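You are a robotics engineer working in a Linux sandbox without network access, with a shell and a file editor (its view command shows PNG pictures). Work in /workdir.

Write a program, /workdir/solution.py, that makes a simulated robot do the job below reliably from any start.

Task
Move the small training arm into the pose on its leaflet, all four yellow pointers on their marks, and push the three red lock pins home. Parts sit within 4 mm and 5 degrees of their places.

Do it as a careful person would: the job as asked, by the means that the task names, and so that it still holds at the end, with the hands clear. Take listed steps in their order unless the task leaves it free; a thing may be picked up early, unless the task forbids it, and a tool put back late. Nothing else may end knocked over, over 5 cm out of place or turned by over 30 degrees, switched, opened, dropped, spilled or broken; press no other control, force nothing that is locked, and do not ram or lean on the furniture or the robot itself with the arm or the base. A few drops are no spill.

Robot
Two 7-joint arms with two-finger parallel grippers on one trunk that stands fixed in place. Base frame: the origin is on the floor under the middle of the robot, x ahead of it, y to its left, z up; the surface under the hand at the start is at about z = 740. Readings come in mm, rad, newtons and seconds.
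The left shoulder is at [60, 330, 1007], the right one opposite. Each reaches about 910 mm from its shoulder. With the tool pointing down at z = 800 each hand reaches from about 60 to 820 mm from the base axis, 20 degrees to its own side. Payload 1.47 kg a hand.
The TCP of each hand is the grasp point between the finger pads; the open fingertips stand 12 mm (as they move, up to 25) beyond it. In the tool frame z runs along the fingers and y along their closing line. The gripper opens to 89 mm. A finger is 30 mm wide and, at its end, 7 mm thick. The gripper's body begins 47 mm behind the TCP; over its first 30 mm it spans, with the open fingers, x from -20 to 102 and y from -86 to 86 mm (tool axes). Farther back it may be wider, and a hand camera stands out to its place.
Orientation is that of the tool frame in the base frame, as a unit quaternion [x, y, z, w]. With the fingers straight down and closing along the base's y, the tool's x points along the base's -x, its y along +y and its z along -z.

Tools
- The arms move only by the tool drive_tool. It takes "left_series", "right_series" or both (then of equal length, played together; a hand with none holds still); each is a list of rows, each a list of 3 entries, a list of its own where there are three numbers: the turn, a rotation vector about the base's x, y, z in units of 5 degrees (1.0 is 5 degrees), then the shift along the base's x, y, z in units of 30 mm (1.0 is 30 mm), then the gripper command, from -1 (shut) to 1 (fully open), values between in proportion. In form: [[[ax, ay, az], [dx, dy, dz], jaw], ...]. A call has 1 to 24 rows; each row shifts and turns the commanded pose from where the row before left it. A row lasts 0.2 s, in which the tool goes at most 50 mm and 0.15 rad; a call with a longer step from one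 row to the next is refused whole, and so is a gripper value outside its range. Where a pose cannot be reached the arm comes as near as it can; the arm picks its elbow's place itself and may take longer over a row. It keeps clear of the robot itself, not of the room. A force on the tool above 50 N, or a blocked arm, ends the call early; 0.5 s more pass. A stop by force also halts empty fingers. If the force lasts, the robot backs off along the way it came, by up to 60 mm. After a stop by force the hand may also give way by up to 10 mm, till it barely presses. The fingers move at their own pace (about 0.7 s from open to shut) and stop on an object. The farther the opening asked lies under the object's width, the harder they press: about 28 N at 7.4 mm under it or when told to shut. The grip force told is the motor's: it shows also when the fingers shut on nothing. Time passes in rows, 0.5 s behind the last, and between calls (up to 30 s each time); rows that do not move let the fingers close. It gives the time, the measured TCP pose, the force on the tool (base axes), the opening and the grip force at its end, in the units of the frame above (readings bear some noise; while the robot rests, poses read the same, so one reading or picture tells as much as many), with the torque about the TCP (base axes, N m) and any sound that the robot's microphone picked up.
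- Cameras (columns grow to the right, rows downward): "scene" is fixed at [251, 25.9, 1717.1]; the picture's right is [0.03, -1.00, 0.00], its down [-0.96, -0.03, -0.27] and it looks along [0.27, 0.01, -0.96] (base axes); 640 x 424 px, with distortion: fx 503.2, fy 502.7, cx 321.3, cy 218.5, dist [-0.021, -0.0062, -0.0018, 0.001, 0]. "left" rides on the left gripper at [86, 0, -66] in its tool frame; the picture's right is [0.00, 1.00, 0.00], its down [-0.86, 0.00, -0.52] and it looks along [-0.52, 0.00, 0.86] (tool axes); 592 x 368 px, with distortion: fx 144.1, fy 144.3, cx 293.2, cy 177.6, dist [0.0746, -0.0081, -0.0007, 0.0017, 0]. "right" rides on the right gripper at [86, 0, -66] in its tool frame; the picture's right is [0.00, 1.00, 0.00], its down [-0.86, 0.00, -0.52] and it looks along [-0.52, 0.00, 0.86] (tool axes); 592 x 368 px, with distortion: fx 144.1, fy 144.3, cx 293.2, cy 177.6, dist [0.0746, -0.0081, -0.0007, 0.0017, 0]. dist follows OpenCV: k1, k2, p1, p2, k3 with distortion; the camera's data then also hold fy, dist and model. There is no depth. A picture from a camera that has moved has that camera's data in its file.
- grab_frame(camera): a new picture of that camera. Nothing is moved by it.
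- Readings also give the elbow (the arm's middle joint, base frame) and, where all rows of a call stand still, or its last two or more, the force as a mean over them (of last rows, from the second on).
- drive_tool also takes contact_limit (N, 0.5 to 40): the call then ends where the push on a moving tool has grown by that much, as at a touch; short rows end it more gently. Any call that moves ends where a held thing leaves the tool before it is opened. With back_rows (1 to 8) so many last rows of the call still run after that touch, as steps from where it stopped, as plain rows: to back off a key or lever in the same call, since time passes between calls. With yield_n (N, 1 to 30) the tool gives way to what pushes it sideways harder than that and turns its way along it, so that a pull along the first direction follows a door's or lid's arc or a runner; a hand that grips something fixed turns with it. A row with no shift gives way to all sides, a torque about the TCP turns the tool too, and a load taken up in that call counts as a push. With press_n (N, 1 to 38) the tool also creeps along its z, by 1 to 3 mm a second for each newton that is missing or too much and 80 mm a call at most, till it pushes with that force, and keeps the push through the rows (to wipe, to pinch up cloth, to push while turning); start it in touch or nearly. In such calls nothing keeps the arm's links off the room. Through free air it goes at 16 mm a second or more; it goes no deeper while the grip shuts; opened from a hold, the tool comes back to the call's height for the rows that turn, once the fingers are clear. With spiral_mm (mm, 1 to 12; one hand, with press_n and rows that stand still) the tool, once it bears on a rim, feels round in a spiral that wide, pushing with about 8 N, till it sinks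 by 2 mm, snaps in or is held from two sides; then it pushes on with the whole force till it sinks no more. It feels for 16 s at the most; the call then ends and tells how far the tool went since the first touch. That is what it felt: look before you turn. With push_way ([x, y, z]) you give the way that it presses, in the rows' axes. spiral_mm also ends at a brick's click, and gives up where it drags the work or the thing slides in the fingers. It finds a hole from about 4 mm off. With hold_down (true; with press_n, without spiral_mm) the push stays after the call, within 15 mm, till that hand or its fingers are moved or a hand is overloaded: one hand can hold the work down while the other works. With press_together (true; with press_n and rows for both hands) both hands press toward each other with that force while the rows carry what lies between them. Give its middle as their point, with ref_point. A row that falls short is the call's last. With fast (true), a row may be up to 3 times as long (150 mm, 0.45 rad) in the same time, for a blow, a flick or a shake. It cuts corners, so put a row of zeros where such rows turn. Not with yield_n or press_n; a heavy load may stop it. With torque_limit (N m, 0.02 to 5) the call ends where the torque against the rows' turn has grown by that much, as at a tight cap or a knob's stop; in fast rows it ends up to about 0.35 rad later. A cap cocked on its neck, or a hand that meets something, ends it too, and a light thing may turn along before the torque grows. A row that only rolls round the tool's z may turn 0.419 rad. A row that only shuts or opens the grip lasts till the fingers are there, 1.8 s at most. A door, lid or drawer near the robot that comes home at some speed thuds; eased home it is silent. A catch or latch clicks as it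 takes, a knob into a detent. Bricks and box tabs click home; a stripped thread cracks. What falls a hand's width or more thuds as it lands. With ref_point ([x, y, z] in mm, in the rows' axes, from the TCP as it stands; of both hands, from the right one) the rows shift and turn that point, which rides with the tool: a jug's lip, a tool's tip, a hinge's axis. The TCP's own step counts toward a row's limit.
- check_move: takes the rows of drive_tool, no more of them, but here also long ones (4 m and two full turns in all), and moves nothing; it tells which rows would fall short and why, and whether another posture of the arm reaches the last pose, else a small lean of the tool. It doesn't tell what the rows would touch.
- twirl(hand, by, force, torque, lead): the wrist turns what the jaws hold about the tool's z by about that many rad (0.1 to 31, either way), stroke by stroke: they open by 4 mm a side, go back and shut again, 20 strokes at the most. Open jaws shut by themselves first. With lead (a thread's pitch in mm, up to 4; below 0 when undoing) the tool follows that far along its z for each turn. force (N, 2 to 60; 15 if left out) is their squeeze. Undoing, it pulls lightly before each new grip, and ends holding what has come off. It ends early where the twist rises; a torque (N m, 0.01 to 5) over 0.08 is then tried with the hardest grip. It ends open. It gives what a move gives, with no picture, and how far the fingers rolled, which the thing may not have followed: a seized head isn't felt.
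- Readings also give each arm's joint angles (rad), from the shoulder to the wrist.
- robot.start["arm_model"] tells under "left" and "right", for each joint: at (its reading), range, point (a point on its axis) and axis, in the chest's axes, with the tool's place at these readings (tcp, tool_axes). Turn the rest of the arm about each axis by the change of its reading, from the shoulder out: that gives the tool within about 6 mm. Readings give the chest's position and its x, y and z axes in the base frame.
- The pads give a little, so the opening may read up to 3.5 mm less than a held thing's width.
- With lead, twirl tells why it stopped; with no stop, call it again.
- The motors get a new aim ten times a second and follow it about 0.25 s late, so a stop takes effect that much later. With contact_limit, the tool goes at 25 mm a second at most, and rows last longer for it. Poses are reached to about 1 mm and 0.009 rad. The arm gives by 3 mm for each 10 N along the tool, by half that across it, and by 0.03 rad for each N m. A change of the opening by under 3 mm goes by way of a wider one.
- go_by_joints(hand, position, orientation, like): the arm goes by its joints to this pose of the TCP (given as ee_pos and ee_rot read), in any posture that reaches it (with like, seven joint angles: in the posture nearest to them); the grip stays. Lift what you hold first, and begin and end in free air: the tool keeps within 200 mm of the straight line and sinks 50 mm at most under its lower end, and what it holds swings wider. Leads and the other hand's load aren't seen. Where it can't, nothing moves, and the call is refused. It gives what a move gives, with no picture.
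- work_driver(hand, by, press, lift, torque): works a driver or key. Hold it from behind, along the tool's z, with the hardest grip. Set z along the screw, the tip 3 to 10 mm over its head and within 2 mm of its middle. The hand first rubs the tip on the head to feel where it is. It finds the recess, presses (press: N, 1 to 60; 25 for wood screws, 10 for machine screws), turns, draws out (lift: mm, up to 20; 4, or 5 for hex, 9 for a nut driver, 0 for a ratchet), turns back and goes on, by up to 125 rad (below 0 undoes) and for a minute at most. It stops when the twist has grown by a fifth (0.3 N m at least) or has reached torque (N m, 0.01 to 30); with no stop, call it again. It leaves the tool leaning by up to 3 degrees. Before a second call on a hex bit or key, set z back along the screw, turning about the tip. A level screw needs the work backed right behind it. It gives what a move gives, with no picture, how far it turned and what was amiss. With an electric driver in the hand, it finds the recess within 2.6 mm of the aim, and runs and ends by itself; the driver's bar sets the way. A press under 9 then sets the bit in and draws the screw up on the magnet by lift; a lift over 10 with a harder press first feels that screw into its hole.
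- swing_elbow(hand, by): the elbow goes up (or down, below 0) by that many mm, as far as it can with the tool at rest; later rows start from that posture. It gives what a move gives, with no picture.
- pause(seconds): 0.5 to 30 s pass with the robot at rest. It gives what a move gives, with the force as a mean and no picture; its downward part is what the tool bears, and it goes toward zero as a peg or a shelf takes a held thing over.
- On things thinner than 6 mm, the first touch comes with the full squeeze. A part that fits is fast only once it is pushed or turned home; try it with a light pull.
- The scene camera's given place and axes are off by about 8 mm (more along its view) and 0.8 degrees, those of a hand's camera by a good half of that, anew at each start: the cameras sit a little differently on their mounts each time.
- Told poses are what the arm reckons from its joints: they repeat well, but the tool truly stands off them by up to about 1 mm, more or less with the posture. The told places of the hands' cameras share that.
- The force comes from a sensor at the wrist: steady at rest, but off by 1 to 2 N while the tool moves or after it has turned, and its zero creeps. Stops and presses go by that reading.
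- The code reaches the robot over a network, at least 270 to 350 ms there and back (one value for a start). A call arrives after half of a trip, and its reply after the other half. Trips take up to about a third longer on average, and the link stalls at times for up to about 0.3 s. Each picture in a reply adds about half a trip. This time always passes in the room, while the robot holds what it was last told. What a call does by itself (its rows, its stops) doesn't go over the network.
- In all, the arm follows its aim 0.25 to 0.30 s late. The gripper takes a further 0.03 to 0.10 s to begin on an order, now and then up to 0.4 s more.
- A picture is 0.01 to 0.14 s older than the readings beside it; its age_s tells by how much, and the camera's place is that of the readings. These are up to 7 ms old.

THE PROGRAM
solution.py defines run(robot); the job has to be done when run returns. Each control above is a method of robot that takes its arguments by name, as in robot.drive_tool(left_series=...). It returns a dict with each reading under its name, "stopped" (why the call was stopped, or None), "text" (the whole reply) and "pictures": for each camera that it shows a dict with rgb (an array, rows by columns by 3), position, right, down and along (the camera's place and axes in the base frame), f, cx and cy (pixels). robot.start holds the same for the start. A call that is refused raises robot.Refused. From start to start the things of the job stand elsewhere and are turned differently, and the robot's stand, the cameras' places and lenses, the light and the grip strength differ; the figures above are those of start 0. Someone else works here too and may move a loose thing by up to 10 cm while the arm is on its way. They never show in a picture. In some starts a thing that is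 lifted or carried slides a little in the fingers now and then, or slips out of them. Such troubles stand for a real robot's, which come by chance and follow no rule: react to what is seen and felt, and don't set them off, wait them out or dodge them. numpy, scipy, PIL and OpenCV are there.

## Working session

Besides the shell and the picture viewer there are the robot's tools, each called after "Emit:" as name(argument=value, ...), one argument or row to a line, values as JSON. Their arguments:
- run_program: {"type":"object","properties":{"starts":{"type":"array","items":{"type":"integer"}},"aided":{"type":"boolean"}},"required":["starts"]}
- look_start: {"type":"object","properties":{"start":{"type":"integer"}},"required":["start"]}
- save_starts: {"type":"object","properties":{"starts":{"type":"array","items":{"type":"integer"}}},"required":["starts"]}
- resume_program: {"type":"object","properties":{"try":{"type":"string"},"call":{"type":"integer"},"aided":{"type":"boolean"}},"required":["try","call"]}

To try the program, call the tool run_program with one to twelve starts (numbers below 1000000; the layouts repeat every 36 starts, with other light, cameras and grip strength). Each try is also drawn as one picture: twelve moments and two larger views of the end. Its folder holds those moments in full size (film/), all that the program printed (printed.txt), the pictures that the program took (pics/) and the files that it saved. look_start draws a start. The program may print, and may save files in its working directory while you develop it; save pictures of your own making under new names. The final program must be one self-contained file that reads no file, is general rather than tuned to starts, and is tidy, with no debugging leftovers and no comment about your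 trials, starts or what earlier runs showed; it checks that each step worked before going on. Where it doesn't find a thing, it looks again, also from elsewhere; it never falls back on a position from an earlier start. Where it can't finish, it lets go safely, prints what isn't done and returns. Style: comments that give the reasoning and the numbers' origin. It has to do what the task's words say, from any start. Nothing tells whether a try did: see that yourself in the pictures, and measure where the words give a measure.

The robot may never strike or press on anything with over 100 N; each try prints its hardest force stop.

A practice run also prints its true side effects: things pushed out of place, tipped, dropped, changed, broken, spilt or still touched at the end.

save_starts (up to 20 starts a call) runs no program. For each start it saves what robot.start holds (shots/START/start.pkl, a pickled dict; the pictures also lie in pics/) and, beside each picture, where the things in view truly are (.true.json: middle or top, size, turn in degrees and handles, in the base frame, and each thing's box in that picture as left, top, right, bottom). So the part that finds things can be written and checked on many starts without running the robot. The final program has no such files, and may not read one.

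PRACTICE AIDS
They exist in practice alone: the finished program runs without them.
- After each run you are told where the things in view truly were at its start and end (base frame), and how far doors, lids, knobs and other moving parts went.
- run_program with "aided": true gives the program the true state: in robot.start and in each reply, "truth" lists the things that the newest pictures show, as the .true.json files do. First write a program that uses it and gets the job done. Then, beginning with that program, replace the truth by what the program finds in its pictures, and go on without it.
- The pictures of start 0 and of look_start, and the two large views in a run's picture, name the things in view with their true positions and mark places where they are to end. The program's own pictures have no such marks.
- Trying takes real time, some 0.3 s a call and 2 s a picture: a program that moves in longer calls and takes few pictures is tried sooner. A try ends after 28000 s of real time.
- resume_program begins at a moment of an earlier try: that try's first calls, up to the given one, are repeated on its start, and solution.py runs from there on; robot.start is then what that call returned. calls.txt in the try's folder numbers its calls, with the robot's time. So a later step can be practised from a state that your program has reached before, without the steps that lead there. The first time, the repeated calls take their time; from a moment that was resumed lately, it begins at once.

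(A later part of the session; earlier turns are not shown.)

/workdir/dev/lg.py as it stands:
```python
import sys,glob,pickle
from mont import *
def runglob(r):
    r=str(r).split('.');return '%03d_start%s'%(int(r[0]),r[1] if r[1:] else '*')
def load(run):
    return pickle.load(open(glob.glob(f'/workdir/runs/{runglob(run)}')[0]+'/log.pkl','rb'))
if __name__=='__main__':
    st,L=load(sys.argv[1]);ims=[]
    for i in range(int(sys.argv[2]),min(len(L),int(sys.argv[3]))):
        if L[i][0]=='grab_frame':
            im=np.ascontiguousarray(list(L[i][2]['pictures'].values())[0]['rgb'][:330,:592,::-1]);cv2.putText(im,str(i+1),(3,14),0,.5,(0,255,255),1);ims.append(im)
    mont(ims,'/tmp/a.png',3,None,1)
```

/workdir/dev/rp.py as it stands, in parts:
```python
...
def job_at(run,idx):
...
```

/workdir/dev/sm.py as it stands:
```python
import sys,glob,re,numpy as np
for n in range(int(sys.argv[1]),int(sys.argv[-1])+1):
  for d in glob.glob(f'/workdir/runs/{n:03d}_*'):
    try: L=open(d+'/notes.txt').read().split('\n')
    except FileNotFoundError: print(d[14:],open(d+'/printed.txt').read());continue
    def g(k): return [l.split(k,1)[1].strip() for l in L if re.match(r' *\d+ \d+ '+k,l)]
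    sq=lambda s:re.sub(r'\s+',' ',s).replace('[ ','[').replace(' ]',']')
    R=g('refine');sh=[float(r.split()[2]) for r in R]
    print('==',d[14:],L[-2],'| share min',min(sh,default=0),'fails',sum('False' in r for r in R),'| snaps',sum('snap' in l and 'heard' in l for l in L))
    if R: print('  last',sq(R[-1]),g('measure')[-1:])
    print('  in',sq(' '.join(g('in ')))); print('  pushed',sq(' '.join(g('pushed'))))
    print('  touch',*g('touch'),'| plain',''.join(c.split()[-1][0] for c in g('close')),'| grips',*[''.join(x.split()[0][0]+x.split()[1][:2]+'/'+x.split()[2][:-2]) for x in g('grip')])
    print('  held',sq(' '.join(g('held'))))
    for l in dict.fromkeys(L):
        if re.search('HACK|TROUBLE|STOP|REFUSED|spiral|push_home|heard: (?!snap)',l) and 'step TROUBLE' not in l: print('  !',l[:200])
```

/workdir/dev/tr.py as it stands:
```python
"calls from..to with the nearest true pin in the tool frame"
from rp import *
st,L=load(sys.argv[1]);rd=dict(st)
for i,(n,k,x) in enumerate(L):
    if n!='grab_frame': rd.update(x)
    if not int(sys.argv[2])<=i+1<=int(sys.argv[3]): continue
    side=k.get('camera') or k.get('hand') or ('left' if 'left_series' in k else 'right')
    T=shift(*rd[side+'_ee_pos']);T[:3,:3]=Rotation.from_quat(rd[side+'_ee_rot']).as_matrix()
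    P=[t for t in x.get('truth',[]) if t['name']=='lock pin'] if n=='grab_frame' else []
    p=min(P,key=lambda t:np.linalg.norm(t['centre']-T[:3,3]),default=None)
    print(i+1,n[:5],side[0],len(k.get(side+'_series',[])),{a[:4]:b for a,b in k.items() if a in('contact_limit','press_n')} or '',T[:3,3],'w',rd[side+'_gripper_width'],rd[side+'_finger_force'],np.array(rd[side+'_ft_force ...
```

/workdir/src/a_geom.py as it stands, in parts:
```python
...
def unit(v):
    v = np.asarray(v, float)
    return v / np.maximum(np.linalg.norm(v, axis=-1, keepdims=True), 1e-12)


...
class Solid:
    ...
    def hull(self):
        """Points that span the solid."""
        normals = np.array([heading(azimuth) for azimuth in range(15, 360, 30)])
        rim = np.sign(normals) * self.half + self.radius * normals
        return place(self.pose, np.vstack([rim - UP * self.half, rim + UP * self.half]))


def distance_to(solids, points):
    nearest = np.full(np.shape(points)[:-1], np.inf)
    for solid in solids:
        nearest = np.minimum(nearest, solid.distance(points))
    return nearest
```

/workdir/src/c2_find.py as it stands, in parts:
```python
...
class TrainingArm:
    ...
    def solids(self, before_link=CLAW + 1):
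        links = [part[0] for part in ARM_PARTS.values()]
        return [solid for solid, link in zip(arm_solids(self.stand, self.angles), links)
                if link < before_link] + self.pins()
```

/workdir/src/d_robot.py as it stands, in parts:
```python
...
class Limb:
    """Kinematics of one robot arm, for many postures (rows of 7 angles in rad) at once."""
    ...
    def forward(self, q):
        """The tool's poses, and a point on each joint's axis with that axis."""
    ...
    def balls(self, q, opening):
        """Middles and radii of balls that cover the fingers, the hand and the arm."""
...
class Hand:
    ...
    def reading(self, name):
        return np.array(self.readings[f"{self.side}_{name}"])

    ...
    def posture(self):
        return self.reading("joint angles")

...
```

Emit:
run_program(
  starts=[15,22,10,14,16,17,23],
  aided=true,
)

```text
start 15: the program ran to its end; ended at 402 s after 189 calls; force stops 0; side effects: none; picture: runs/021_start15/film.png
truly, at the start (base frame, mm): lock pin middle [640.0, 211.0, 748.0], turned 165.0 degrees; lock pin middle [476.0, 173.0, 748.0], turned 74.0 degrees; lock pin middle [480.0, 244.0, 748.0], turned 154.0 degrees; green forearm middle [567.0, -46.0, 903.0], turned to -96.0 degrees (shut -105.0, open 20.0); orange claw middle [526.0, 3.0, 829.0], turned to 45.0 degrees (shut -80.0, open 80.0); blue upper arm middle [598.0, -83.0, 871.0], turned to 43.0 degrees (shut 30.0, open 120.0); spacer sleeve middle [460.0, 630.0, 754.0], turned 90.0 degrees; brass thumb nut middle [455.0, 555.0, 748.0], turned 90.0 degrees; brass thumb nut middle [449.0, 495.0, 748.0], turned 90.0 degrees; training arm turntable middle [625.0, -116.0, 819.0], turned to 40.0 degrees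 (shut -60.0, open 60.0); brass thumb nut middle [455.0, 435.0, 748.0], turned 90.0 degrees; rover wheel middle [556.0, 515.0, 771.0], turned -180.0 degrees; rover chassis middle [630.0, 680.0, 780.0], turned -90.0 degrees; blue gear motor middle [555.0, 435.0, 751.0], turned -90.0 degrees; black lead middle [525.0, -330.0, 743.0]
truly, at the end (base frame, mm): lock pin middle [630.0, 213.0, 748.0], turned 165.0 degrees; lock pin middle [476.0, 173.0, 748.0], turned 74.0 degrees; lock pin middle [480.0, 244.0, 748.0], turned 154.0 degrees; brass thumb nut middle [449.0, 495.0, 748.0], turned 90.0 degrees; brass thumb nut middle [455.0, 435.0, 748.0], turned 90.0 degrees; brass thumb nut middle [455.0, 555.0, 748.0], turned 90.0 degrees; rover wheel middle [556.0, 515.0, 771.0], turned -180.0 degrees; black lead middle [525.0, -330.0, 743.0]; red lead middle [525.0, -440.0, 743.0]; spacer sleeve middle [460.0, 630.0, 754.0], turned 90.0 degrees; blue gear motor middle [555.0, 435.0, 751.0], turned -90.0 degrees; black plug middle [622.0, -357.0, 746.0], turned -90.0 degrees; red plug middle [622.0, -413.0, 746.0], turned -90.0 degrees; black plug middle [622.0, -303.0, 746.0], turned -90.0 degrees; red plug middle [622.0, -467.0, 746.0], turned -90.0 degrees; blue upper arm middle [587.0, -82.0, 861.0], turned to 30.0 degrees (shut 30.0, open 120.0)
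truly, parts that move: green forearm turns from -105 (shut) to 20 (open) degrees: -96 at the start, -96.2 to -74 on the way, -74 at the end; orange claw turns from -80 (shut) to 80 (open) degrees: 45 at the start, 44.8 to 45 on the way, 44.8 at the end; blue upper arm turns from 30 (shut) to 120 (open) degrees: 43 at the start, 30 to 44 on the way, 30 at the end; training arm turntable turns from -60 (shut) to 60 (open) degrees: 40 at the start, 39.6 to 48.5 on the way, 48.5 at the end
Setback: the fingers came down on something
Setback: the right hand did not arrive: it fell short
Setback: the fingers came down on something
Setback: the training arm's joints could not be read
Setback: the training arm's joints could not be read
Setback: the training arm's joints could not be read
Setback: the training arm's joints could not be read
Setback: the training arm's joints could not be read
Setback: the training arm's joints could not be read
Setback: the training arm's joints could not be read
Setback: the training arm's joints could not be read
Setback: the training arm's joints could not be read
Setback: the training arm's joints could not be read
Setback: the training arm's joints could not be read
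Setback: the training arm's joints could not be read
Setback: the training arm's joints could not be read
Setback: the training arm's joints could not be read
Setback: the training arm's joints could not be read
Setback: the training arm's joints could not be read
Setback: the training arm's joints could not be read
Setback: the training arm's joints could not be read
Setback: the training arm's joints could not be read
Setback: the training arm's joints could not be read
Setback: the training arm's joints could not be read
Not done: the turntable's pointer is off its mark; the shoulder's pointer is off its mark; the elbow's pointer is off its mark; the wrist's pointer is off its mark; the turntable's pin is not home; the shoulder's pin is not home; the elbow's pin is not home

start 22: the program ran to its end; ended at 393 s after 186 calls; force stops 0; side effects: none; picture: runs/021_start22/film.png
truly, at the start (base frame, mm): lock pin middle [427.0, 11.0, 748.0], turned 164.0 degrees; lock pin middle [430.0, 260.0, 748.0], turned -115.0 degrees; lock pin middle [496.0, 246.0, 748.0], turned 140.0 degrees; green forearm middle [567.0, -46.0, 903.0], turned to -96.0 degrees (shut -105.0, open 20.0); orange claw middle [526.0, 3.0, 829.0], turned to 45.0 degrees (shut -80.0, open 80.0); blue upper arm middle [598.0, -83.0, 871.0], turned to 43.0 degrees (shut 30.0, open 120.0); spacer sleeve middle [460.0, 630.0, 754.0], turned 90.0 degrees; brass thumb nut middle [455.0, 555.0, 748.0], turned 90.0 degrees; brass thumb nut middle [449.0, 495.0, 748.0], turned 90.0 degrees; training arm turntable middle [625.0, -116.0, 819.0], turned to 40.0 degrees (shut -60.0, open 60.0); brass thumb nut middle [455.0, 435.0, 748.0], turned 90.0 degrees; rover wheel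 middle [556.0, 515.0, 771.0], turned -180.0 degrees; rover chassis middle [630.0, 680.0, 780.0], turned -90.0 degrees; blue gear motor middle [555.0, 435.0, 751.0], turned -90.0 degrees
truly, at the end (base frame, mm): lock pin middle [569.0, -172.0, 805.0], turned 161.0 degrees; lock pin middle [594.0, -91.0, 916.0], turned -89.0 degrees; lock pin middle [594.0, -107.0, 859.0], turned -91.0 degrees; brass thumb nut middle [449.0, 495.0, 748.0], turned 90.0 degrees; brass thumb nut middle [455.0, 435.0, 748.0], turned 90.0 degrees; brass thumb nut middle [455.0, 555.0, 748.0], turned 90.0 degrees; rover wheel middle [556.0, 515.0, 771.0], turned -180.0 degrees; black lead middle [525.0, -330.0, 743.0]; red lead middle [525.0, -440.0, 743.0]; spacer sleeve middle [460.0, 630.0, 754.0], turned 90.0 degrees; blue gear motor middle [555.0, 435.0, 751.0], turned -90.0 degrees; black plug middle [622.0, -357.0, 746.0], turned -90.0 degrees; red plug middle [622.0, -413.0, 746.0], turned -90.0 degrees; black plug middle [622.0, -303.0, 746.0], turned -90.0 degrees; red plug middle [622.0, -467.0, 746.0], turned -90.0 degrees; green forearm middle [625.0, -75.0, 947.0], turned to -51.1 degrees (shut -105.0, open 20.0)
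truly, parts that move: green forearm turns from -105 (shut) to 20 (open) degrees: -96 at the start, -96.5 to -50.4 on the way, -51.1 at the end; orange claw turns from -80 (shut) to 80 (open) degrees: 45 at the start, -59.7 to 45 on the way, -59.7 at the end; blue upper arm turns from 30 (shut) to 120 (open) degrees: 43 at the start, 42.9 to 74.7 on the way, 74.4 at the end; training arm turntable turns from -60 (shut) to 60 (open) degrees: 40 at the start, -0.5 to 40 on the way, -0.5 at the end
Setback: the right hand did not arrive: stopped in row 13 (right hand): the held thing left the tool
Done.

start 10: the program ran to its end; ended at 525 s after 241 calls; force stops 0; side effects: none; picture: runs/021_start10/film.png
truly, at the start (base frame, mm): lock pin middle [683.0, 67.0, 748.0], turned 22.0 degrees; lock pin middle [557.0, -84.0, 748.0], turned 85.0 degrees; lock pin middle [661.0, -102.0, 748.0], turned -77.0 degrees; green forearm middle [617.0, -196.0, 903.0], turned to -96.0 degrees (shut -105.0, open 20.0); blue upper arm middle [648.0, -232.0, 871.0], turned to 43.0 degrees (shut 30.0, open 120.0); orange claw middle [576.0, -147.0, 829.0], turned to 45.0 degrees (shut -80.0, open 80.0); training arm turntable middle [675.0, -266.0, 819.0], turned to 40.0 degrees (shut -60.0, open 60.0); brass thumb nut middle [505.0, 285.0, 748.0], turned 90.0 degrees
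truly, at the end (base frame, mm): lock pin middle [644.0, -242.0, 916.0], turned -91.0 degrees; lock pin middle [619.0, -322.0, 805.0], turned 142.0 degrees; lock pin middle [644.0, -257.0, 859.0], turned -88.0 degrees; green forearm middle [675.0, -227.0, 948.0], turned to -49.7 degrees (shut -105.0, open 20.0); brass thumb nut middle [505.0, 405.0, 748.0], turned 90.0 degrees; blue upper arm middle [675.0, -250.0, 888.0], turned to 75.4 degrees (shut 30.0, open 120.0); brass thumb nut middle [499.0, 345.0, 748.0], turned 90.0 degrees; black lead middle [575.0, -480.0, 743.0]; orange claw middle [676.0, -137.0, 981.0], turned to -59.2 degrees (shut -80.0, open 80.0); training arm turntable middle [674.0, -266.0, 819.0], turned to -0.5 degrees (shut -60.0, open 60.0); rover wheel middle [606.0, 365.0, 771.0], turned -180.0 degrees; brass thumb nut middle [505.0, 285.0, 748.0], turned 90.0 degrees; red lead middle [575.0, -590.0, 743.0]; black plug middle [672.0, -453.0, 746.0], turned -90.0 degrees; blue gear motor middle [605.0, 285.0, 751.0], turned -90.0 degrees; black plug middle [672.0, -507.0, 746.0], turned -90.0 degrees
truly, parts that move: green forearm turns from -105 (shut) to 20 (open) degrees: -96 at the start, -96.3 to -49.2 on the way, -49.7 at the end; blue upper arm turns from 30 (shut) to 120 (open) degrees: 43 at the start, 42.9 to 75.8 on the way, 75.4 at the end; orange claw turns from -80 (shut) to 80 (open) degrees: 45 at the start, -59.2 to 45 on the way, -59.2 at the end; training arm turntable turns from -60 (shut) to 60 (open) degrees: 40 at the start, -0.6 to 40 on the way, -0.5 at the end
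Setback: the wrist is out of reach
Done.

start 14: the program ran to its end; ended at 472 s after 243 calls; force stops 0; side effects: none; picture: runs/021_start14/film.png
truly, at the start (base frame, mm): lock pin middle [538.0, -109.0, 748.0], turned -124.0 degrees; lock pin middle [522.0, 162.0, 748.0], turned 84.0 degrees; lock pin middle [717.0, 179.0, 748.0], turned -75.0 degrees; green forearm middle [617.0, -96.0, 903.0], turned to -96.0 degrees (shut -105.0, open 20.0); blue upper arm middle [648.0, -132.0, 871.0], turned to 43.0 degrees (shut 30.0, open 120.0); orange claw middle [576.0, -47.0, 829.0], turned to 45.0 degrees (shut -80.0, open 80.0); brass thumb nut middle [505.0, 385.0, 748.0], turned 90.0 degrees; training arm turntable middle [675.0, -166.0, 819.0], turned to 40.0 degrees (shut -60.0, open 60.0); brass thumb nut middle [499.0, 445.0, 748.0], turned 90.0 degrees; blue gear motor middle [605.0, 385.0, 751.0], turned -90.0 degrees; black lead middle [575.0, -380.0, 743.0]; rover wheel middle [606.0, 465.0, 771.0], turned -180.0 degrees; brass thumb nut middle [505.0, 505.0, 748.0], turned 90.0 degrees; radio module middle [715.0, 360.0, 760.0], turned -88.0 degrees; black plug middle [672.0, -353.0, 746.0], turned -90.0 degrees
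truly, at the end (base frame, mm): lock pin middle [619.0, -222.0, 805.0], turned -177.0 degrees; lock pin middle [644.0, -142.0, 916.0], turned 90.0 degrees; lock pin middle [644.0, -157.0, 859.0], turned -90.0 degrees; brass thumb nut middle [499.0, 445.0, 748.0], turned 90.0 degrees; brass thumb nut middle [505.0, 505.0, 748.0], turned 90.0 degrees; spacer sleeve middle [510.0, 580.0, 754.0], turned 90.0 degrees; brass thumb nut middle [505.0, 385.0, 748.0], turned 90.0 degrees; black lead middle [575.0, -380.0, 743.0]; rover wheel middle [606.0, 465.0, 771.0], turned -180.0 degrees; red lead middle [575.0, -490.0, 743.0]; green forearm middle [675.0, -125.0, 947.0], turned to -51.2 degrees (shut -105.0, open 20.0); blue gear motor middle [605.0, 385.0, 751.0], turned -90.0 degrees; blue upper arm middle [675.0, -149.0, 888.0], turned to 74.6 degrees (shut 30.0, open 120.0); black plug middle [672.0, -407.0, 746.0], turned -90.0 degrees; black plug middle [672.0, -353.0, 746.0], turned -90.0 degrees; training arm turntable middle [674.0, -166.0, 819.0], turned to -0.4 degrees (shut -60.0, open 60.0)
truly, parts that move: green forearm turns from -105 (shut) to 20 (open) degrees: -96 at the start, -96.3 to -50.5 on the way, -51.2 at the end; blue upper arm turns from 30 (shut) to 120 (open) degrees: 43 at the start, 42.9 to 75.1 on the way, 74.6 at the end; orange claw turns from -80 (shut) to 80 (open) degrees: 45 at the start, -59.8 to 45 on the way, -59.8 at the end; training arm turntable turns from -60 (shut) to 60 (open) degrees: 40 at the start, -1.1 to 40 on the way, -0.4 at the end
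Setback: the pin is no longer where it was
Setback: the pin is no longer where it was
Done.

start 16: the program ran to its end; ended at 501 s after 241 calls; force stops 0; side effects: none; picture: runs/021_start16/film.png
truly, at the start (base frame, mm): lock pin middle [488.0, -5.0, 748.0], turned 165.0 degrees; lock pin middle [555.0, -63.0, 748.0], turned 86.0 degrees; lock pin middle [681.0, 184.0, 748.0], turned 102.0 degrees; green forearm middle [617.0, -96.0, 903.0], turned to -96.0 degrees (shut -105.0, open 20.0); orange claw middle [576.0, -47.0, 829.0], turned to 45.0 degrees (shut -80.0, open 80.0); blue upper arm middle [648.0, -132.0, 871.0], turned to 43.0 degrees (shut 30.0, open 120.0); brass thumb nut middle [505.0, 385.0, 748.0], turned 90.0 degrees; training arm turntable middle [675.0, -166.0, 819.0], turned to 40.0 degrees (shut -60.0, open 60.0); blue gear motor middle [605.0, 385.0, 751.0], turned -90.0 degrees; brass thumb nut middle [499.0, 445.0, 748.0], turned 90.0 degrees
truly, at the end (base frame, mm): lock pin middle [644.0, -142.0, 916.0], turned -89.0 degrees; lock pin middle [619.0, -222.0, 805.0], turned 165.0 degrees; lock pin middle [644.0, -157.0, 859.0], turned 90.0 degrees; brass thumb nut middle [499.0, 445.0, 748.0], turned 90.0 degrees; brass thumb nut middle [505.0, 505.0, 748.0], turned 90.0 degrees; spacer sleeve middle [510.0, 580.0, 754.0], turned 90.0 degrees; brass thumb nut middle [505.0, 385.0, 748.0], turned 90.0 degrees; black lead middle [575.0, -380.0, 743.0]; rover wheel middle [606.0, 465.0, 771.0], turned -180.0 degrees; red lead middle [575.0, -490.0, 743.0]; green forearm middle [675.0, -126.0, 947.0], turned to -50.3 degrees (shut -105.0, open 20.0); blue gear motor middle [605.0, 385.0, 751.0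], turned -90.0 degrees; blue upper arm middle [675.0, -149.0, 888.0], turned to 74.6 degrees (shut 30.0, open 120.0); black plug middle [672.0, -407.0, 746.0], turned -90.0 degrees; black plug middle [672.0, -353.0, 746.0], turned -90.0 degrees; training arm turntable middle [674.0, -166.0, 819.0], turned to -0.4 degrees (shut -60.0, open 60.0)
truly, parts that move: green forearm turns from -105 (shut) to 20 (open) degrees: -96 at the start, -96.2 to -49.8 on the way, -50.3 at the end; orange claw turns from -80 (shut) to 80 (open) degrees: 45 at the start, -60 to 45 on the way, -60 at the end; blue upper arm turns from 30 (shut) to 120 (open) degrees: 43 at the start, 42.5 to 75.1 on the way, 74.6 at the end; training arm turntable turns from -60 (shut) to 60 (open) degrees: 40 at the start, -0.4 to 40 on the way, -0.4 at the end
Setback: the pin is no longer where it was
Setback: the right hand did not arrive: stopped in row 10 (right hand): the held thing left the tool
Done.

start 17: the program ran to its end; ended at 291 s after 129 calls; force stops 0; side effects: none; picture: runs/021_start17/film.png
truly, at the start (base frame, mm): lock pin middle [656.0, 59.0, 748.0], turned -56.0 degrees; lock pin middle [557.0, 309.0, 748.0], turned -122.0 degrees; lock pin middle [732.0, 113.0, 748.0], turned -156.0 degrees; green forearm middle [617.0, -46.0, 903.0], turned to -96.0 degrees (shut -105.0, open 20.0); orange claw middle [576.0, 3.0, 829.0], turned to 45.0 degrees (shut -80.0, open 80.0); blue upper arm middle [648.0, -82.0, 871.0], turned to 43.0 degrees (shut 30.0, open 120.0); brass thumb nut middle [505.0, 435.0, 748.0], turned 90.0 degrees; training arm turntable middle [675.0, -116.0, 819.0], turned to 40.0 degrees (shut -60.0, open 60.0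); brass thumb nut middle [499.0, 495.0, 748.0], turned 90.0 degrees; blue gear motor middle [605.0, 435.0, 751.0], turned -90.0 degrees; rover wheel middle [606.0, 515.0, 771.0], turned -180.0 degrees; brass thumb nut middle [505.0, 555.0, 748.0], turned 90.0 degrees; black lead middle [575.0, -330.0, 743.0]
truly, at the end (base frame, mm): lock pin middle [447.0, -52.0, 748.0], turned 0.0 degrees; lock pin middle [557.0, 309.0, 748.0], turned -122.0 degrees; lock pin middle [455.0, 0.0, 748.0], turned -150.0 degrees; green forearm middle [675.0, -75.0, 947.0], turned to -50.8 degrees (shut -105.0, open 20.0); orange claw middle [675.0, 17.0, 976.0], turned to -59.3 degrees (shut -80.0, open 80.0); blue upper arm middle [675.0, -99.0, 888.0], turned to 74.2 degrees (shut 30.0, open 120.0); training arm turntable middle [674.0, -116.0, 819.0], turned to 0.1 degrees (shut -60.0, open 60.0); brass thumb nut middle [505.0, 435.0, 748.0], turned 90.0 degrees; black plug middle [672.0, -303.0, 746.0], turned -90.0 degrees; black lead middle [575.0, -330.0, 743.0]; rover wheel middle [606.0, 515.0, 771.0], turned -180.0 degrees; leaflet middle [908.0, 44.0, 873.0], turned -93.0 degrees; blue gear motor middle [605.0, 435.0, 751.0], turned -90.0 degrees; black plug middle [672.0, -357.0, 746.0], turned -90.0 degrees; red plug middle [672.0, -413.0, 746.0], turned -90.0 degrees
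truly, parts that move: green forearm turns from -105 (shut) to 20 (open) degrees: -96 at the start, -96.5 to -50.6 on the way, -50.8 at the end; orange claw turns from -80 (shut) to 80 (open) degrees: 45 at the start, -59.3 to 45 on the way, -59.3 at the end; blue upper arm turns from 30 (shut) to 120 (open) degrees: 43 at the start, 42.7 to 74.4 on the way, 74.2 at the end; training arm turntable turns from -60 (shut) to 60 (open) degrees: 40 at the start, 0.1 to 40 on the way, 0.1 at the end
Setback: the right hand did not arrive: it fell short
Setback: the right hand did not arrive: it fell short
Setback: the right hand did not arrive: it fell short
Setback: the right hand did not arrive: it fell short
Setback: the right hand has no clear way back
Setback: the right hand has no clear way back
Setback: the right hand has no clear way back
Setback: the right hand has no clear way back
Setback: the right hand has no clear way back
Setback: the right hand has no clear way back
Setback: the right hand has no clear way back
Setback: the right hand has no clear way back
Setback: the right hand has no clear way back
Setback: the right hand has no clear way back
Setback: the right hand has no clear way back
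Setback: the right hand has no clear way back
Setback: the right hand has no clear way back
Setback: the right hand has no clear way back
Setback: the right hand has no clear way back
Setback: the right hand has no clear way back
Setback: the right hand has no clear way back
Setback: the right hand has no clear way back
Setback: the right hand has no clear way back
Not done: the turntable's pin is not home; the shoulder's pin is not home; the elbow's pin is not home

start 23: the program ran to its end; ended at 471 s after 208 calls; force stops 0; side effects: none; picture: runs/021_start23/film.png
truly, at the start (base frame, mm): lock pin middle [622.0, -33.0, 748.0], turned 88.0 degrees; lock pin middle [605.0, 192.0, 748.0], turned -118.0 degrees; lock pin middle [573.0, 19.0, 748.0], turned 167.0 degrees; green forearm middle [667.0, -146.0, 903.0], turned to -96.0 degrees (shut -105.0, open 20.0); orange claw middle [626.0, -97.0, 829.0], turned to 45.0 degrees (shut -80.0, open 80.0); blue upper arm middle [698.0, -182.0, 871.0], turned to 43.0 degrees (shut 30.0, open 120.0); brass thumb nut middle [555.0, 335.0, 748.0], turned 90.0 degrees; training arm turntable middle [725.0, -216.0, 819.0], turned to 40.0 degrees (shut -60.0, open 60.0); brass thumb nut middle [549.0, 395.0, 748.0], turned 90.0 degrees; blue gear motor middle [655.0, 335.0, 751.0], turned -90.0 degrees; black lead middle [625.0, -430.0, 743.0]; rover wheel middle [656.0, 415.0, 771.0], turned -180.0 degrees; brass thumb nut middle [555.0, 455.0, 748.0], turned 90.0 degrees
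truly, at the end (base frame, mm): lock pin middle [669.0, -272.0, 805.0], turned -72.0 degrees; lock pin middle [694.0, -192.0, 916.0], turned -90.0 degrees; lock pin middle [694.0, -207.0, 859.0], turned -90.0 degrees; brass thumb nut middle [555.0, 455.0, 748.0], turned 90.0 degrees; spacer sleeve middle [560.0, 530.0, 754.0], turned 90.0 degrees; brass thumb nut middle [549.0, 395.0, 748.0], turned 90.0 degrees; brass thumb nut middle [555.0, 335.0, 748.0], turned 90.0 degrees; black lead middle [625.0, -430.0, 743.0]; green forearm middle [725.0, -176.0, 947.0], turned to -50.5 degrees (shut -105.0, open 20.0); rover wheel middle [656.0, 415.0, 771.0], turned -180.0 degrees; blue upper arm middle [725.0, -200.0, 888.0], turned to 74.9 degrees (shut 30.0, open 120.0); red lead middle [625.0, -540.0, 743.0]; training arm turntable middle [724.0, -216.0, 819.0], turned to -0.3 degrees (shut -60.0, open 60.0); blue gear motor middle [655.0, 335.0, 751.0], turned -90.0 degrees
truly, parts that move: green forearm turns from -105 (shut) to 20 (open) degrees: -96 at the start, -96.5 to -49.9 on the way, -50.5 at the end; orange claw turns from -80 (shut) to 80 (open) degrees: 45 at the start, -60.2 to 45 on the way, -60.2 at the end; blue upper arm turns from 30 (shut) to 120 (open) degrees: 43 at the start, 42.6 to 75.2 on the way, 74.9 at the end; training arm turntable turns from -60 (shut) to 60 (open) degrees: 40 at the start, -0.9 to 40 on the way, -0.3 at the end
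Setback: the pin is no longer where it was
Done.
```

```bash
cd /workdir/dev && export OMP_NUM_THREADS=1 && python sm.py 21 | grep -v '^  last\|STOP.*held thing' | cut -c1-220
```

```text
== 021_start14   472 243 cpu 36.88 | share min 0.65 fails 0 | snaps 3
  in [-8.6 0.3 0.5] [-8.3 0.1 0.3] [-8.1 -0.2 0.2]
  pushed 12 [2.8 0.3 0.5] 12 [2. -0.1 0.3] 12 [1.3 0.5 0.2]
  touch 0.16 0.3 0.4 0.4 0.2 | plain TTTTTT | grips r16/30 r16/15 r16/15 r16/15 r16/15 r16/15 r16/15
  held [-1.6 -0.3 0.8] [-2.5 -0.8 -0.2] [-1.7 -0.5 0.1]
  !   377 193 pick TROUBLE the pin is no longer where it was
  !   402 209 pick TROUBLE the pin is no longer where it was
== 021_start16   501 241 cpu 36.56 | share min 0.72 fails 0 | snaps 3
  in [-9.6 0.1 -0.4] [-14.6 -0.4 -0.3] [-8.9 0.1 0.]
  pushed 12 [2.9 -0.1 -0.8] 12 [1.3 0.6 0.]
  touch 0.0 0.3 0.5 0.2 0.1 0.2 | plain TTTTTTT | grips r16/30 l16/15 r16/15 r16/15 r16/15 r16/15 r16/15
  held [-1.2 0.1 1.4] [-1.1 -0.7 -0.] [-1.6 -0.5 0.9]
  !    62 27 pick TROUBLE the pin is no longer where it was
  !   383 182 STOP stopped in row 2 (right hand): it sank and bears again, or is held from two sides; the commanded pose is now the measured one
  !   383 182 spiral [ 0.5 -0.   0.2]
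  !   424 205 insert TROUBLE the right hand did not arrive: stopped in row 10 (right hand): the held thing left the tool
== 021_start15   402 189 cpu 56.24 | share min 0.32 fails 42 | snaps 0
  in 
  pushed 
  touch 4.66 8.66 | plain TTT | grips r16/30 r16/30 r16/30
  held 
  !    55 24 pick TROUBLE the fingers came down on something
  !    93 42 pick TROUBLE the right hand did not arrive: it fell short
  !   135 61 pick TROUBLE the fingers came down on something
  !   150 68 measure TROUBLE the training arm's joints could not be read
  !   162 74 measure TROUBLE the training arm's joints could not be read
  !   174 80 measure TROUBLE the training arm's joints could not be read
  !   187 86 measure TROUBLE the training arm's joints could not be read
  !   200 92 measure TROUBLE the training arm's joints could not be read
  !   212 98 measure TROUBLE the training arm's joints could not be read
  !   225 104 measure TROUBLE the training arm's joints could not be read
  !   238 110 measure TROUBLE the training arm's joints could not be read
  !   251 116 measure TROUBLE the training arm's joints could not be read
  !   263 122 measure TROUBLE the training arm's joints could not be read
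  !   275 128 measure TROUBLE the training arm's joints could not be read
  !   287 134 measure TROUBLE the training arm's joints could not be read
  !   300 140 measure TROUBLE the training arm's joints could not be read
  !   312 146 measure TROUBLE the training arm's joints could not be read
  !   324 152 measure TROUBLE the training arm's joints could not be read
  !   336 158 measure TROUBLE the training arm's joints could not be read
  !   348 164 measure TROUBLE the training arm's joints could not be read
  !   360 170 measure TROUBLE the training arm's joints could not be read
  !   372 176 measure TROUBLE the training arm's joints could not be read
  !   384 182 measure TROUBLE the training arm's joints could not be read
  !   396 188 measure TROUBLE the training arm's joints could not be read
== 021_start17   291 129 cpu 115.16 | share min 0.76 fails 0 | snaps 0
  in 
  pushed 
  touch -0.66 -0.5 | plain FTT | grips r16/0 l16/15
  held 
  !   272 125 find_pin TROUBLE the right hand did not arrive: it fell short
  !   284 127 measure TROUBLE the right hand did not arrive: it fell short
  !   288 128 measure TROUBLE the right hand did not arrive: it fell short
  !   291 129 measure TROUBLE the right hand did not arrive: it fell short
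  !   291 129 measure TROUBLE the right hand has no clear way back
== 021_start22   393 186 cpu 27.51 | share min 0.72 fails 0 | snaps 3
  in [-7.9 0.5 -0.] [-8.4 0.2 -0.2] [-9.3 -0. 0.3]
  pushed 12 [2.6 0.7 0.1] 12 [1.4 0. -0.1] 12 [1.6 0.2 0.3]
  touch -0.2 -0.2 -0.1 0.0 -0.4 | plain TTTT | grips r16/15 r16/15 r16/15 r16/15 r16/15
  held [-1.2 0.2 -0.3] [-1.5 0.3 0.2] [-0.8 -0.5 -0.2]
  !   249 120 insert TROUBLE the right hand did not arrive: stopped in row 13 (right hand): the held thing left the tool
== 021_start23   471 208 cpu 32.6 | share min 0.4 fails 1 | snaps 3
  in [-8. 0.8 0.4] [-7.7 -0.6 0.2] [-14.8 -0.3 0.]
  pushed 12 [5.3 2. 0.4] 12 [2.2 -0.5 0.1] 12 [1.2 -3.3 4.3] 18 [5.3 -3.1 4.6]
  touch 2.68 1.5 2.0 2.4 | plain TTTTT | grips r48/20 r16/15 r16/15 l16/15 r16/15
  held [-2.9 0.7 1.2] [-2.2 -2.6 -0.8] [-4.4 -2.7 -0.1]
  !   335 152 pick TROUBLE the pin is no longer where it was
  !   443 196 STOP stopped in row 2 (right hand): it sank and bears again, or is held from two sides; the commanded pose is now the measured one
  !   443 196 spiral [ 0.  -3.4  4.5]
== 021_start10   524 241 cpu 37.51 | share min 0.62 fails 0 | snaps 3
  in [-12.6 0.2 1.] [-8.5 0. -0.] [-8.6 0.2 -0.]
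  pushed 12 [2.6 0.7 0.8] 12 [3.4 0.1 -0.2] 12 [1.7 0.2 0.3]
  touch 0.14 0.58 0.3 0.1 0.2 0.2 | plain FTTTTTT | grips r16/0 r48/20 l16/15 r16/15 r16/15 r16/15
  held [-1.4 -0. -0.2] [-3.7 -0.4 0.1] [-2.3 0.4 0.3]
  !   228 105 turn_joint TROUBLE the wrist is out of reach
```

```bash
cd /workdir/dev && export OMP_NUM_THREADS=1 && head -32 ../runs/021_start15/notes.txt | cut -c1-190; python tr.py 21.15 18 26 | cut -c1-170;  python tr.py 21.15 38 42 | cut -c1-170; python tr.py 21.15 58 64 | cut -c1-170
```

```text
   11 6 refine 3 True 0.73 [ 625.9 -116.3   -1.2   -0.5] [ 40.1  42.8 -96.2  45.9] [ 3.3  8.7  8.4 -0.5  0.5  0.1] [40.0, 43.0, -96.0, 45.0]
   29 12 refine 3 True 0.85 [ 625.7 -115.3   -0.7   -0.3] [ 40.   43.1 -95.9  45.1] [ 3.2  8.8  8.  -0.5  0.6  0.1] [40.0, 43.0, -96.0, 45.0]
   29 12 measure {}
   40 16 close [643.1 220.2 748. ] right True
   40 16 find_pin [639.6 206.8 748. ] -103.89
   43 17 grip right 16.0 30.0 [636.5 194.2 838.1] 0.0
   43 18 seen (array([-0.3, -0.3,  0. ]), np.float64(-2.2)) True
   46 20 seen (array([1.4, 0.6, 0. ]), np.float64(1.9)) True
   51 22 touch 4.66
   55 24 pick TROUBLE the fingers came down on something
   55 24 step TROUBLE the fingers came down on something
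   68 31 refine 3 True 0.81 [ 625.4 -115.6   -0.6   -0.2] [ 42.5  44.2 -96.2  45. ] [ 3.3  9.   7.8 -0.5  0.6  0.1] [42.8, 44.0, -96.2, 44.9]
   68 31 measure {}
   82 35 close [633.9 223.6 748. ] right True
   82 35 find_pin [629.7 209.2 748. ] -103.95
   85 36 grip right 16.0 30.0 [626.6 196.6 838.1] 0.0
   85 37 seen (array([0. , 0.2, 0. ]), np.float64(-0.2)) True
   88 39 seen (array([1.4, 0. , 0. ]), np.float64(0.1)) True
   93 42 pick TROUBLE the right hand did not arrive: it fell short
   93 42 step TROUBLE the right hand did not arrive: it fell short
  108 49 refine 3 True 0.81 [ 625.4 -115.4   -0.6   -0.1] [ 44.1  43.3 -96.   44.8] [ 3.3  9.1  7.8 -0.5  0.6  0.1] [44.4, 43.2, -96.1, 44.9]
  108 49 measure {}
  121 53 close [633.6 223.6 748. ] right True
  121 53 find_pin [630.1 209.1 748. ] -102.68
  124 54 grip right 16.0 30.0 [627.3 196.4 838.1] 0.0
  124 55 seen (array([-0., -0.,  0.]), np.float64(-1.1)) True
  127 57 seen (array([ 1.6, -0. ,  0. ]), np.float64(0.9)) True
  132 59 touch 8.66
  135 61 pick TROUBLE the fingers came down on something
  135 61 step TROUBLE the fingers came down on something
  150 68 refine 3 False 0.33 [ 625.4 -115.4   -0.6   -0.1] [ 44.1  43.3 -96.   44.8] [ 3.3  9.1  7.8 -0.5  0.6  0.1] [48.5, 30.0, -74.0, 44.8]
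  150 68 refine 3 False 0.35 [ 625.4 -115.4   -0.6   -0.1] [ 44.1  43.3 -96.   44.8] [ 3.3  9.1  7.8 -0.5  0.6  0.1] [48.5, 30.0, -74.0, 44.8]
18 grab_ r 0  [635.4 194.8 838.4] w 31.6 0.1 [-0.7 -2.5 -2. ]  [640.0, 211.0, 748.0] 165.0 90 [-30.18   0.79  86.86]
19 drive r 2 {'cont': 6} [642.1 216.1 794.9] w 31.6 0.1 [-0.1  0.   0.4] 
20 grab_ r 0  [642.1 216.1 794.9] w 31.6 0.1 [-0.1  0.   0.4]  [640.0, 211.0, 748.0] 165.0 90 [-28.18  -0.66  37.89]
21 drive r 1 {'cont': 6} [642.4 214.6 783.8] w 31.6 0.2 [-0.3  0.  -0.4] 
22 drive r 10 {'cont': 3} [638.  223.8 773.6] w 31.6 0.1 [0.1 0.  0.3] 
23 drive r 1  [637.9 223.9 773.5] w 31.6 0.0 [0.  0.1 0. ] 
24 drive r 6  [636.9 194.3 838.5] w 31.6 0.0 [ 0.5 -0.2  0.3] 
25 drive r 24  [ 544.3 -129.9  933. ] w 31.6 0.2 [ 0.4 -0.1  0.1] 
26 drive r 1  [ 543.3 -134.   896.5] w 31.6 0.1 [0.3 0.1 0. ] 
38 drive r 2 {'cont': 6} [632.  218.8 794.4] w 31.6 0.1 [ 0.5 -0.2 -0.5] 
39 grab_ r 0  [632.  218.8 794.4] w 31.6 0.1 [ 0.5 -0.2 -0.5]  [630.0, 213.0, 748.0] 165.0 90 [-28.26  -0.63  37.3 ]
40 drive r 1 {'cont': 6} [629.  222.6 789.1] w 31.6 0.1 [ 0.2  0.2 -0.1] 
41 drive r 1  [628.8 222.8 789.2] w 31.6 0.0 [0.1 0.  0. ] 
42 drive r 4  [626.4 196.5 837.6] w 31.6 0.0 [ 0.3 -0.1 -0.3] 
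58 drive r 1 {'cont': 6} [632.2 217.2 784.4] w 31.6 0.1 [-0.5  0.2 -0.1] 
59 drive r 10 {'cont': 3} [636.1 218.5 777.6] w 31.6 0.1 [0.  0.  0.1] 
60 drive r 1  [636.1 218.4 777.6] w 31.6 0.1 [ 0.4 -0.1  0.1] 
61 drive r 6  [627.5 196.3 837.7] w 31.6 0.2 [ 0.1 -0.1 -0.1] 
62 drive r 24  [ 517.6 -125.6  927.5] w 31.6 0.0 [0.3 0.2 0.2] 
63 drive r 1  [ 542.4 -134.1  896.2] w 31.6 0.0 [0.5 0.2 0.3] 
64 grab_ r 0  [ 542.4 -134.1  896.2] w 31.6 0.0 [0.5 0.2 0.3]  [476.0, 173.0, 748.0] 74.0 90 [-242.66  162.44  188.19]
```

```bash
cd /workdir/dev && export OMP_NUM_THREADS=1 && cat > qq.py <<'EOF'
from rp import *
st,L=load(sys.argv[1])
for i in range(int(sys.argv[2])-1,int(sys.argv[3])):
    n,k,x=L[i]
    if n=='grab_frame': continue
    s='left' if 'left_series' in k else k.get('hand','right')
    print(i+1,s[0],len(k.get(s+'_series',[])),np.array(x[s+'_ee_pos']).round(),np.array(x[s+'_joint angles']),np.array(x[s+'_elbow']).round(),[l[:230] for l in x['text'].split('\n') if not l.startswith(('left_','right_','time','chest','truth','heard')) and l.strip()][:2])
print(Limb(st,'right').low,Limb(st,'right').high)
EOF
python qq.py 21.17 117 129; python qq.py 21.15 19 24;python qq.py 21.15 38 42
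```

```text
118 r 8 [ 544. -177.  856.] [ 0.73  0.13 -0.36  2.41  1.01  0.17 -0.41] [ 136. -287. 1291.] ["right joints allow a turn about the tool's z of: [3.491, -2.618]"]
120 r 14 [ 569.  -78. 1002.] [ 0.84  0.09 -0.09  2.25  1.38 -0.39  1.21] [ 115. -276. 1295.] ["right joints allow a turn about the tool's z of: [1.745, -4.189]"]
122 r 3 [ 584.   14. 1060.] [ 0.85  0.18 -0.03  1.92  1.7  -0.34  0.77] [ 129. -253. 1286.] ["right joints allow a turn about the tool's z of: [3.491, -3.84]"]
124 r 24 [ 466.  153. 1055.] [ 0.24  1.13  1.81  1.17  1.61 -1.36 -3.06] [ 300. -219. 1143.] ['right hand out of reach, approached as far as the arm can: row 24 (row 24: joint 7 at its end (1 is at the shoulder); short by 1.0 mm and 0.052 rad)', "right joints allow a turn about the tool's z of: [6.109, 0.0]"]
125 r 9 [ 467.  152. 1054.] [ 0.23  1.13  1.81  1.18  1.61 -1.35 -3.06] [ 301. -220. 1143.] ['right hand out of reach, approached as far as the arm can: row 1 (row 1: joint 7 at its end (1 is at the shoulder); short by 7.0 mm and 0.122 rad)', "right joints allow a turn about the tool's z of: [6.109, 0.0]"]
126 r 24 [ 586.   11. 1482.] [ 0.3   1.02  1.43  0.92 -0.44 -1.18 -0.26] [ 286. -206. 1155.] ["right joints allow a turn about the tool's z of: [4.014, -3.316]"]
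127 r 24 [ 586. -159.  890.] [-0.6   0.45  0.71  2.5  -0.52 -0.61  0.24] [ 214. -394. 1254.] ["right joints allow a turn about the tool's z of: [5.236, -4.887]"]
128 r 15 [543. -97. 890.] [-0.01  0.66  1.01  1.98  1.59 -1.07  0.14] [ 262. -288. 1221.] ["right joints allow a turn about the tool's z of: [2.967, -3.142]"]
129 r 15 [541. -27. 921.] [ 0.75  1.26  0.51  0.39  2.02 -1.68  0.37] [ 257. -112. 1052.] ['right hand out of reach, approached as far as the arm can: row 10 (row 10: joint 6 at its end (1 is at the shoulder); short by 8.0 mm and 0.122 rad)', "right joints allow a turn about the tool's z of: [2.618, -3.491]"]
[-3.05 -2.02 -3.05 -0.05 -3.05 -1.66 -3.05] [3.05 2.06 3.05 3.16 3.05 3.11 3.05]
19 r 2 [642. 216. 795.] [ 0.54  1.17  0.32  0.93  0.05  0.64 -0.72] [ 300. -167. 1076.] ["right joints allow a turn about the tool's z of: [4.014, -2.618]"]
21 r 1 [642. 215. 784.] [ 0.53  1.2   0.34  0.92  0.04  0.64 -0.76] [ 302. -168. 1068.] ["right joints allow a turn about the tool's z of: [4.189, -2.618]"]
22 r 10 [638. 224. 774.] [ 0.54  1.23  0.34  0.89  0.04  0.62 -0.77] [ 302. -164. 1058.] ["right joints allow a turn about the tool's z of: [4.189, -2.618]", 'the right forearm leant on something, up to 22 N']
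23 r 1 [638. 224. 774.] [ 0.54  1.23  0.34  0.89  0.04  0.62 -0.77] [ 302. -164. 1058.] ["right joints allow a turn about the tool's z of: [4.189, -2.618]", 'the right forearm leant on something, up to 22 N']
24 r 6 [637. 194. 838.] [ 0.47  1.02  0.36  1.09  0.06  0.66 -0.77] [ 298. -190. 1119.] ["right joints allow a turn about the tool's z of: [4.189, -2.618]", 'the right forearm leant on something, up to 22 N']
[-3.05 -2.02 -3.05 -0.05 -3.05 -1.66 -3.05] [3.05 2.06 3.05 3.16 3.05 3.11 3.05]
38 r 2 [632. 219. 794.] [ 0.4   1.22  0.61  0.96 -0.33  0.66 -0.58] [ 315. -189. 1068.] ["right joints allow a turn about the tool's z of: [4.014, -2.618]"]
40 r 1 [629. 223. 789.] [ 0.41  1.23  0.61  0.96 -0.34  0.64 -0.58] [ 315. -188. 1066.] ["right joints allow a turn about the tool's z of: [4.014, -2.618]", 'the right forearm leant on something, up to 15 N']
41 r 1 [629. 223. 789.] [ 0.41  1.23  0.61  0.96 -0.34  0.64 -0.58] [ 315. -188. 1065.] ["right joints allow a turn about the tool's z of: [4.014, -2.618]", 'the right forearm leant on something, up to 16 N']
42 r 4 [626. 196. 838.] [ 0.31  1.06  0.64  1.14 -0.32  0.65 -0.56] [ 313. -215. 1112.] ["right joints allow a turn about the tool's z of: [4.189, -2.793]", 'the right forearm leant on something, up to 16 N']
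[-3.05 -2.02 -3.05 -0.05 -3.05 -1.66 -3.05] [3.05 2.06 3.05 3.16 3.05 3.11 3.05]
```

```bash
cd /workdir/dev && export OMP_NUM_THREADS=1 && cat > t25.py <<'EOF'
from rp import *
st,L=load('21.15')
for idx,ang in ((21,[40,43,-96,45]),(22,[42.8,44,-96.2,45]),(40,[44.4,43.2,-96,45])):
    J,V=job_at('21.15',idx);h=J.right;q=h.posture()[None];J.arm.angles=np.array(ang,float);S=J.arm.solids()
    m,r=h.limb.balls(q,32);print(idx,(distance_to(S,m[0])-r)[-8:])
    P,pt,ax=h.limb.forward(q);e,w=pt[0,3],pt[0,5];back=ax[0,4]*np.sign(ax[0,4]@(e-w))
    print(' elbow along',(e-w)@back,'off',np.linalg.norm(np.cross(e-w,back)),'told elbow',h.reading('elbow'),e)
    print(' ',distance_to(S,w+np.arange(0,340,20)[:,None]*back).round())
    H=np.vstack([s.hull() for s in S]);off=unit((e-w)-back*((e-w)@back));d=H-w;k=np.argmin(np.linalg.norm(np.cross(d,back),axis=1))
    print('  nearest',d[k]@back,d[k]@off,d[k]@ax[0,3],'| by j6',d[k]@ax[0,5],d[k]@np.cross(back,ax[0,5]))
import re
for d in sorted(glob.glob('/workdir/runs/0[12]*/log.pkl')):
    if int(d[14:17])<15: continue
    st,L=pickle.load(open(d,'rb'));T=[(i+1,l[:70]) for i,(n,k,x) in enumerate(L) for l in x['text'].split('\n') if re.search('leant|out of reach|touch|bump|itself',l) and not l.startswith('truth')]
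    if T: print(d[14:25],T[:3])
print(L[0][2].keys())
EOF
python t25.py; ls ../runs/021_start15/film
```

```text
21 [214.31 235.36  72.46  17.6   40.45  77.88 122.85 205.46]
 elbow along 342.5814196511767 off 77.52413114498218 told elbow [ 302.  -168.  1067.8] [ 302.16 -168.21 1067.92]
  [ 89.  87.  89.  93.  98. 105. 114. 126. 140. 155. 171. 188. 205. 223. 241. 259. 277.]
  nearest 17.59982192863521 36.45305422742292 -80.14158110574684 | by j6 -81.70612900608891 32.820281344909326
22 [221.74 244.46  76.22  22.06  37.69  69.6  113.37 196.05]
 elbow along 342.58141965117665 off 77.52413114498223 told elbow [ 302.  -164.1 1058. ] [ 301.31 -163.68 1058.37]
  [ 93.  88.  87.  91.  95. 100. 108. 119. 131. 145. 161. 177. 194. 211. 229. 247. 266.]
  nearest 31.870475693887002 25.158336069483806 -83.94646004744762 | by j6 -84.97578232720645 21.451344603970295
40 [229.49 251.23  71.11  23.95  33.83  65.42 111.88 195.8 ]
 elbow along 342.58141965117676 off 77.52413114498219 told elbow [ 315.  -188.1 1066. ] [ 314.77 -188.03 1065.85]
  [ 91.  85.  84.  87.  91.  96. 104. 114. 127. 141. 157. 173. 190. 208. 226. 244. 263.]
  nearest 39.137797503004904 5.483811344569977 -84.69017876851014 | by j6 -78.17638568445386 33.032490081762944
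016_start4/ [(106, 'the right tool went since the first touch: [0.5, -5.6, -13.6]')]
016_start5/ [(151, 'the right tool went since the first touch: [6.4, 0.2, 1.3]')]
017_start11 [(251, 'the right tool went since the first touch: [13.3, -4.4, 2.0]')]
017_start19 [(287, 'the right tool went since the first touch: [5.8, -0.2, 0.1]')]
017_start4/ [(241, 'the right tool went since the first touch: [6.4, 0.0, 1.0]')]
021_start15 [(22, 'the right forearm leant on something, up to 22 N'), (23, 'the right forearm leant on something, up to 22 N'), (24, 'the right forearm leant on something, up to 22 N')]
021_start16 [(182, 'the right tool went since the first touch: [6.1, -0.1, -0.3]')]
021_start17 [(124, 'right hand out of reach, approached as far as the arm can: row 24 (row'), (125, 'right hand out of reach, approached as far as the arm can: row 1 (row '), (129, 'right hand out of reach, approached as far as the arm can: row 10 (row')]
021_start23 [(196, 'the right tool went since the first touch: [15.3, -2.7, 4.3]')]
dict_keys(['stopped', 'text', 'time_s', 'left_ee_pos', 'left_ee_rot', 'left_ft_force', 'left_wrist_torque', 'left_gripper_width', 'left_finger_force', 'left_joint angles', 'left_elbow', 'right_ee_pos', 'right_ee_rot', 'right_ft_force', 'right_wrist_torque', 'right_gripper_width', 'right_finger_force', 'right_joint angles', 'right_elbow', "left joints allow a turn about the tool's z of", 'chest position', 'chest axes', 'truth', 'pictures'])
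00_0s.png
01_24s.png
02_55s.png
03_76s.png
04_99s.png
05_124s.png
06_160s.png
07_197s.png
08_236s.png
09_275s.png
10_348s.png
11_402s.png
```

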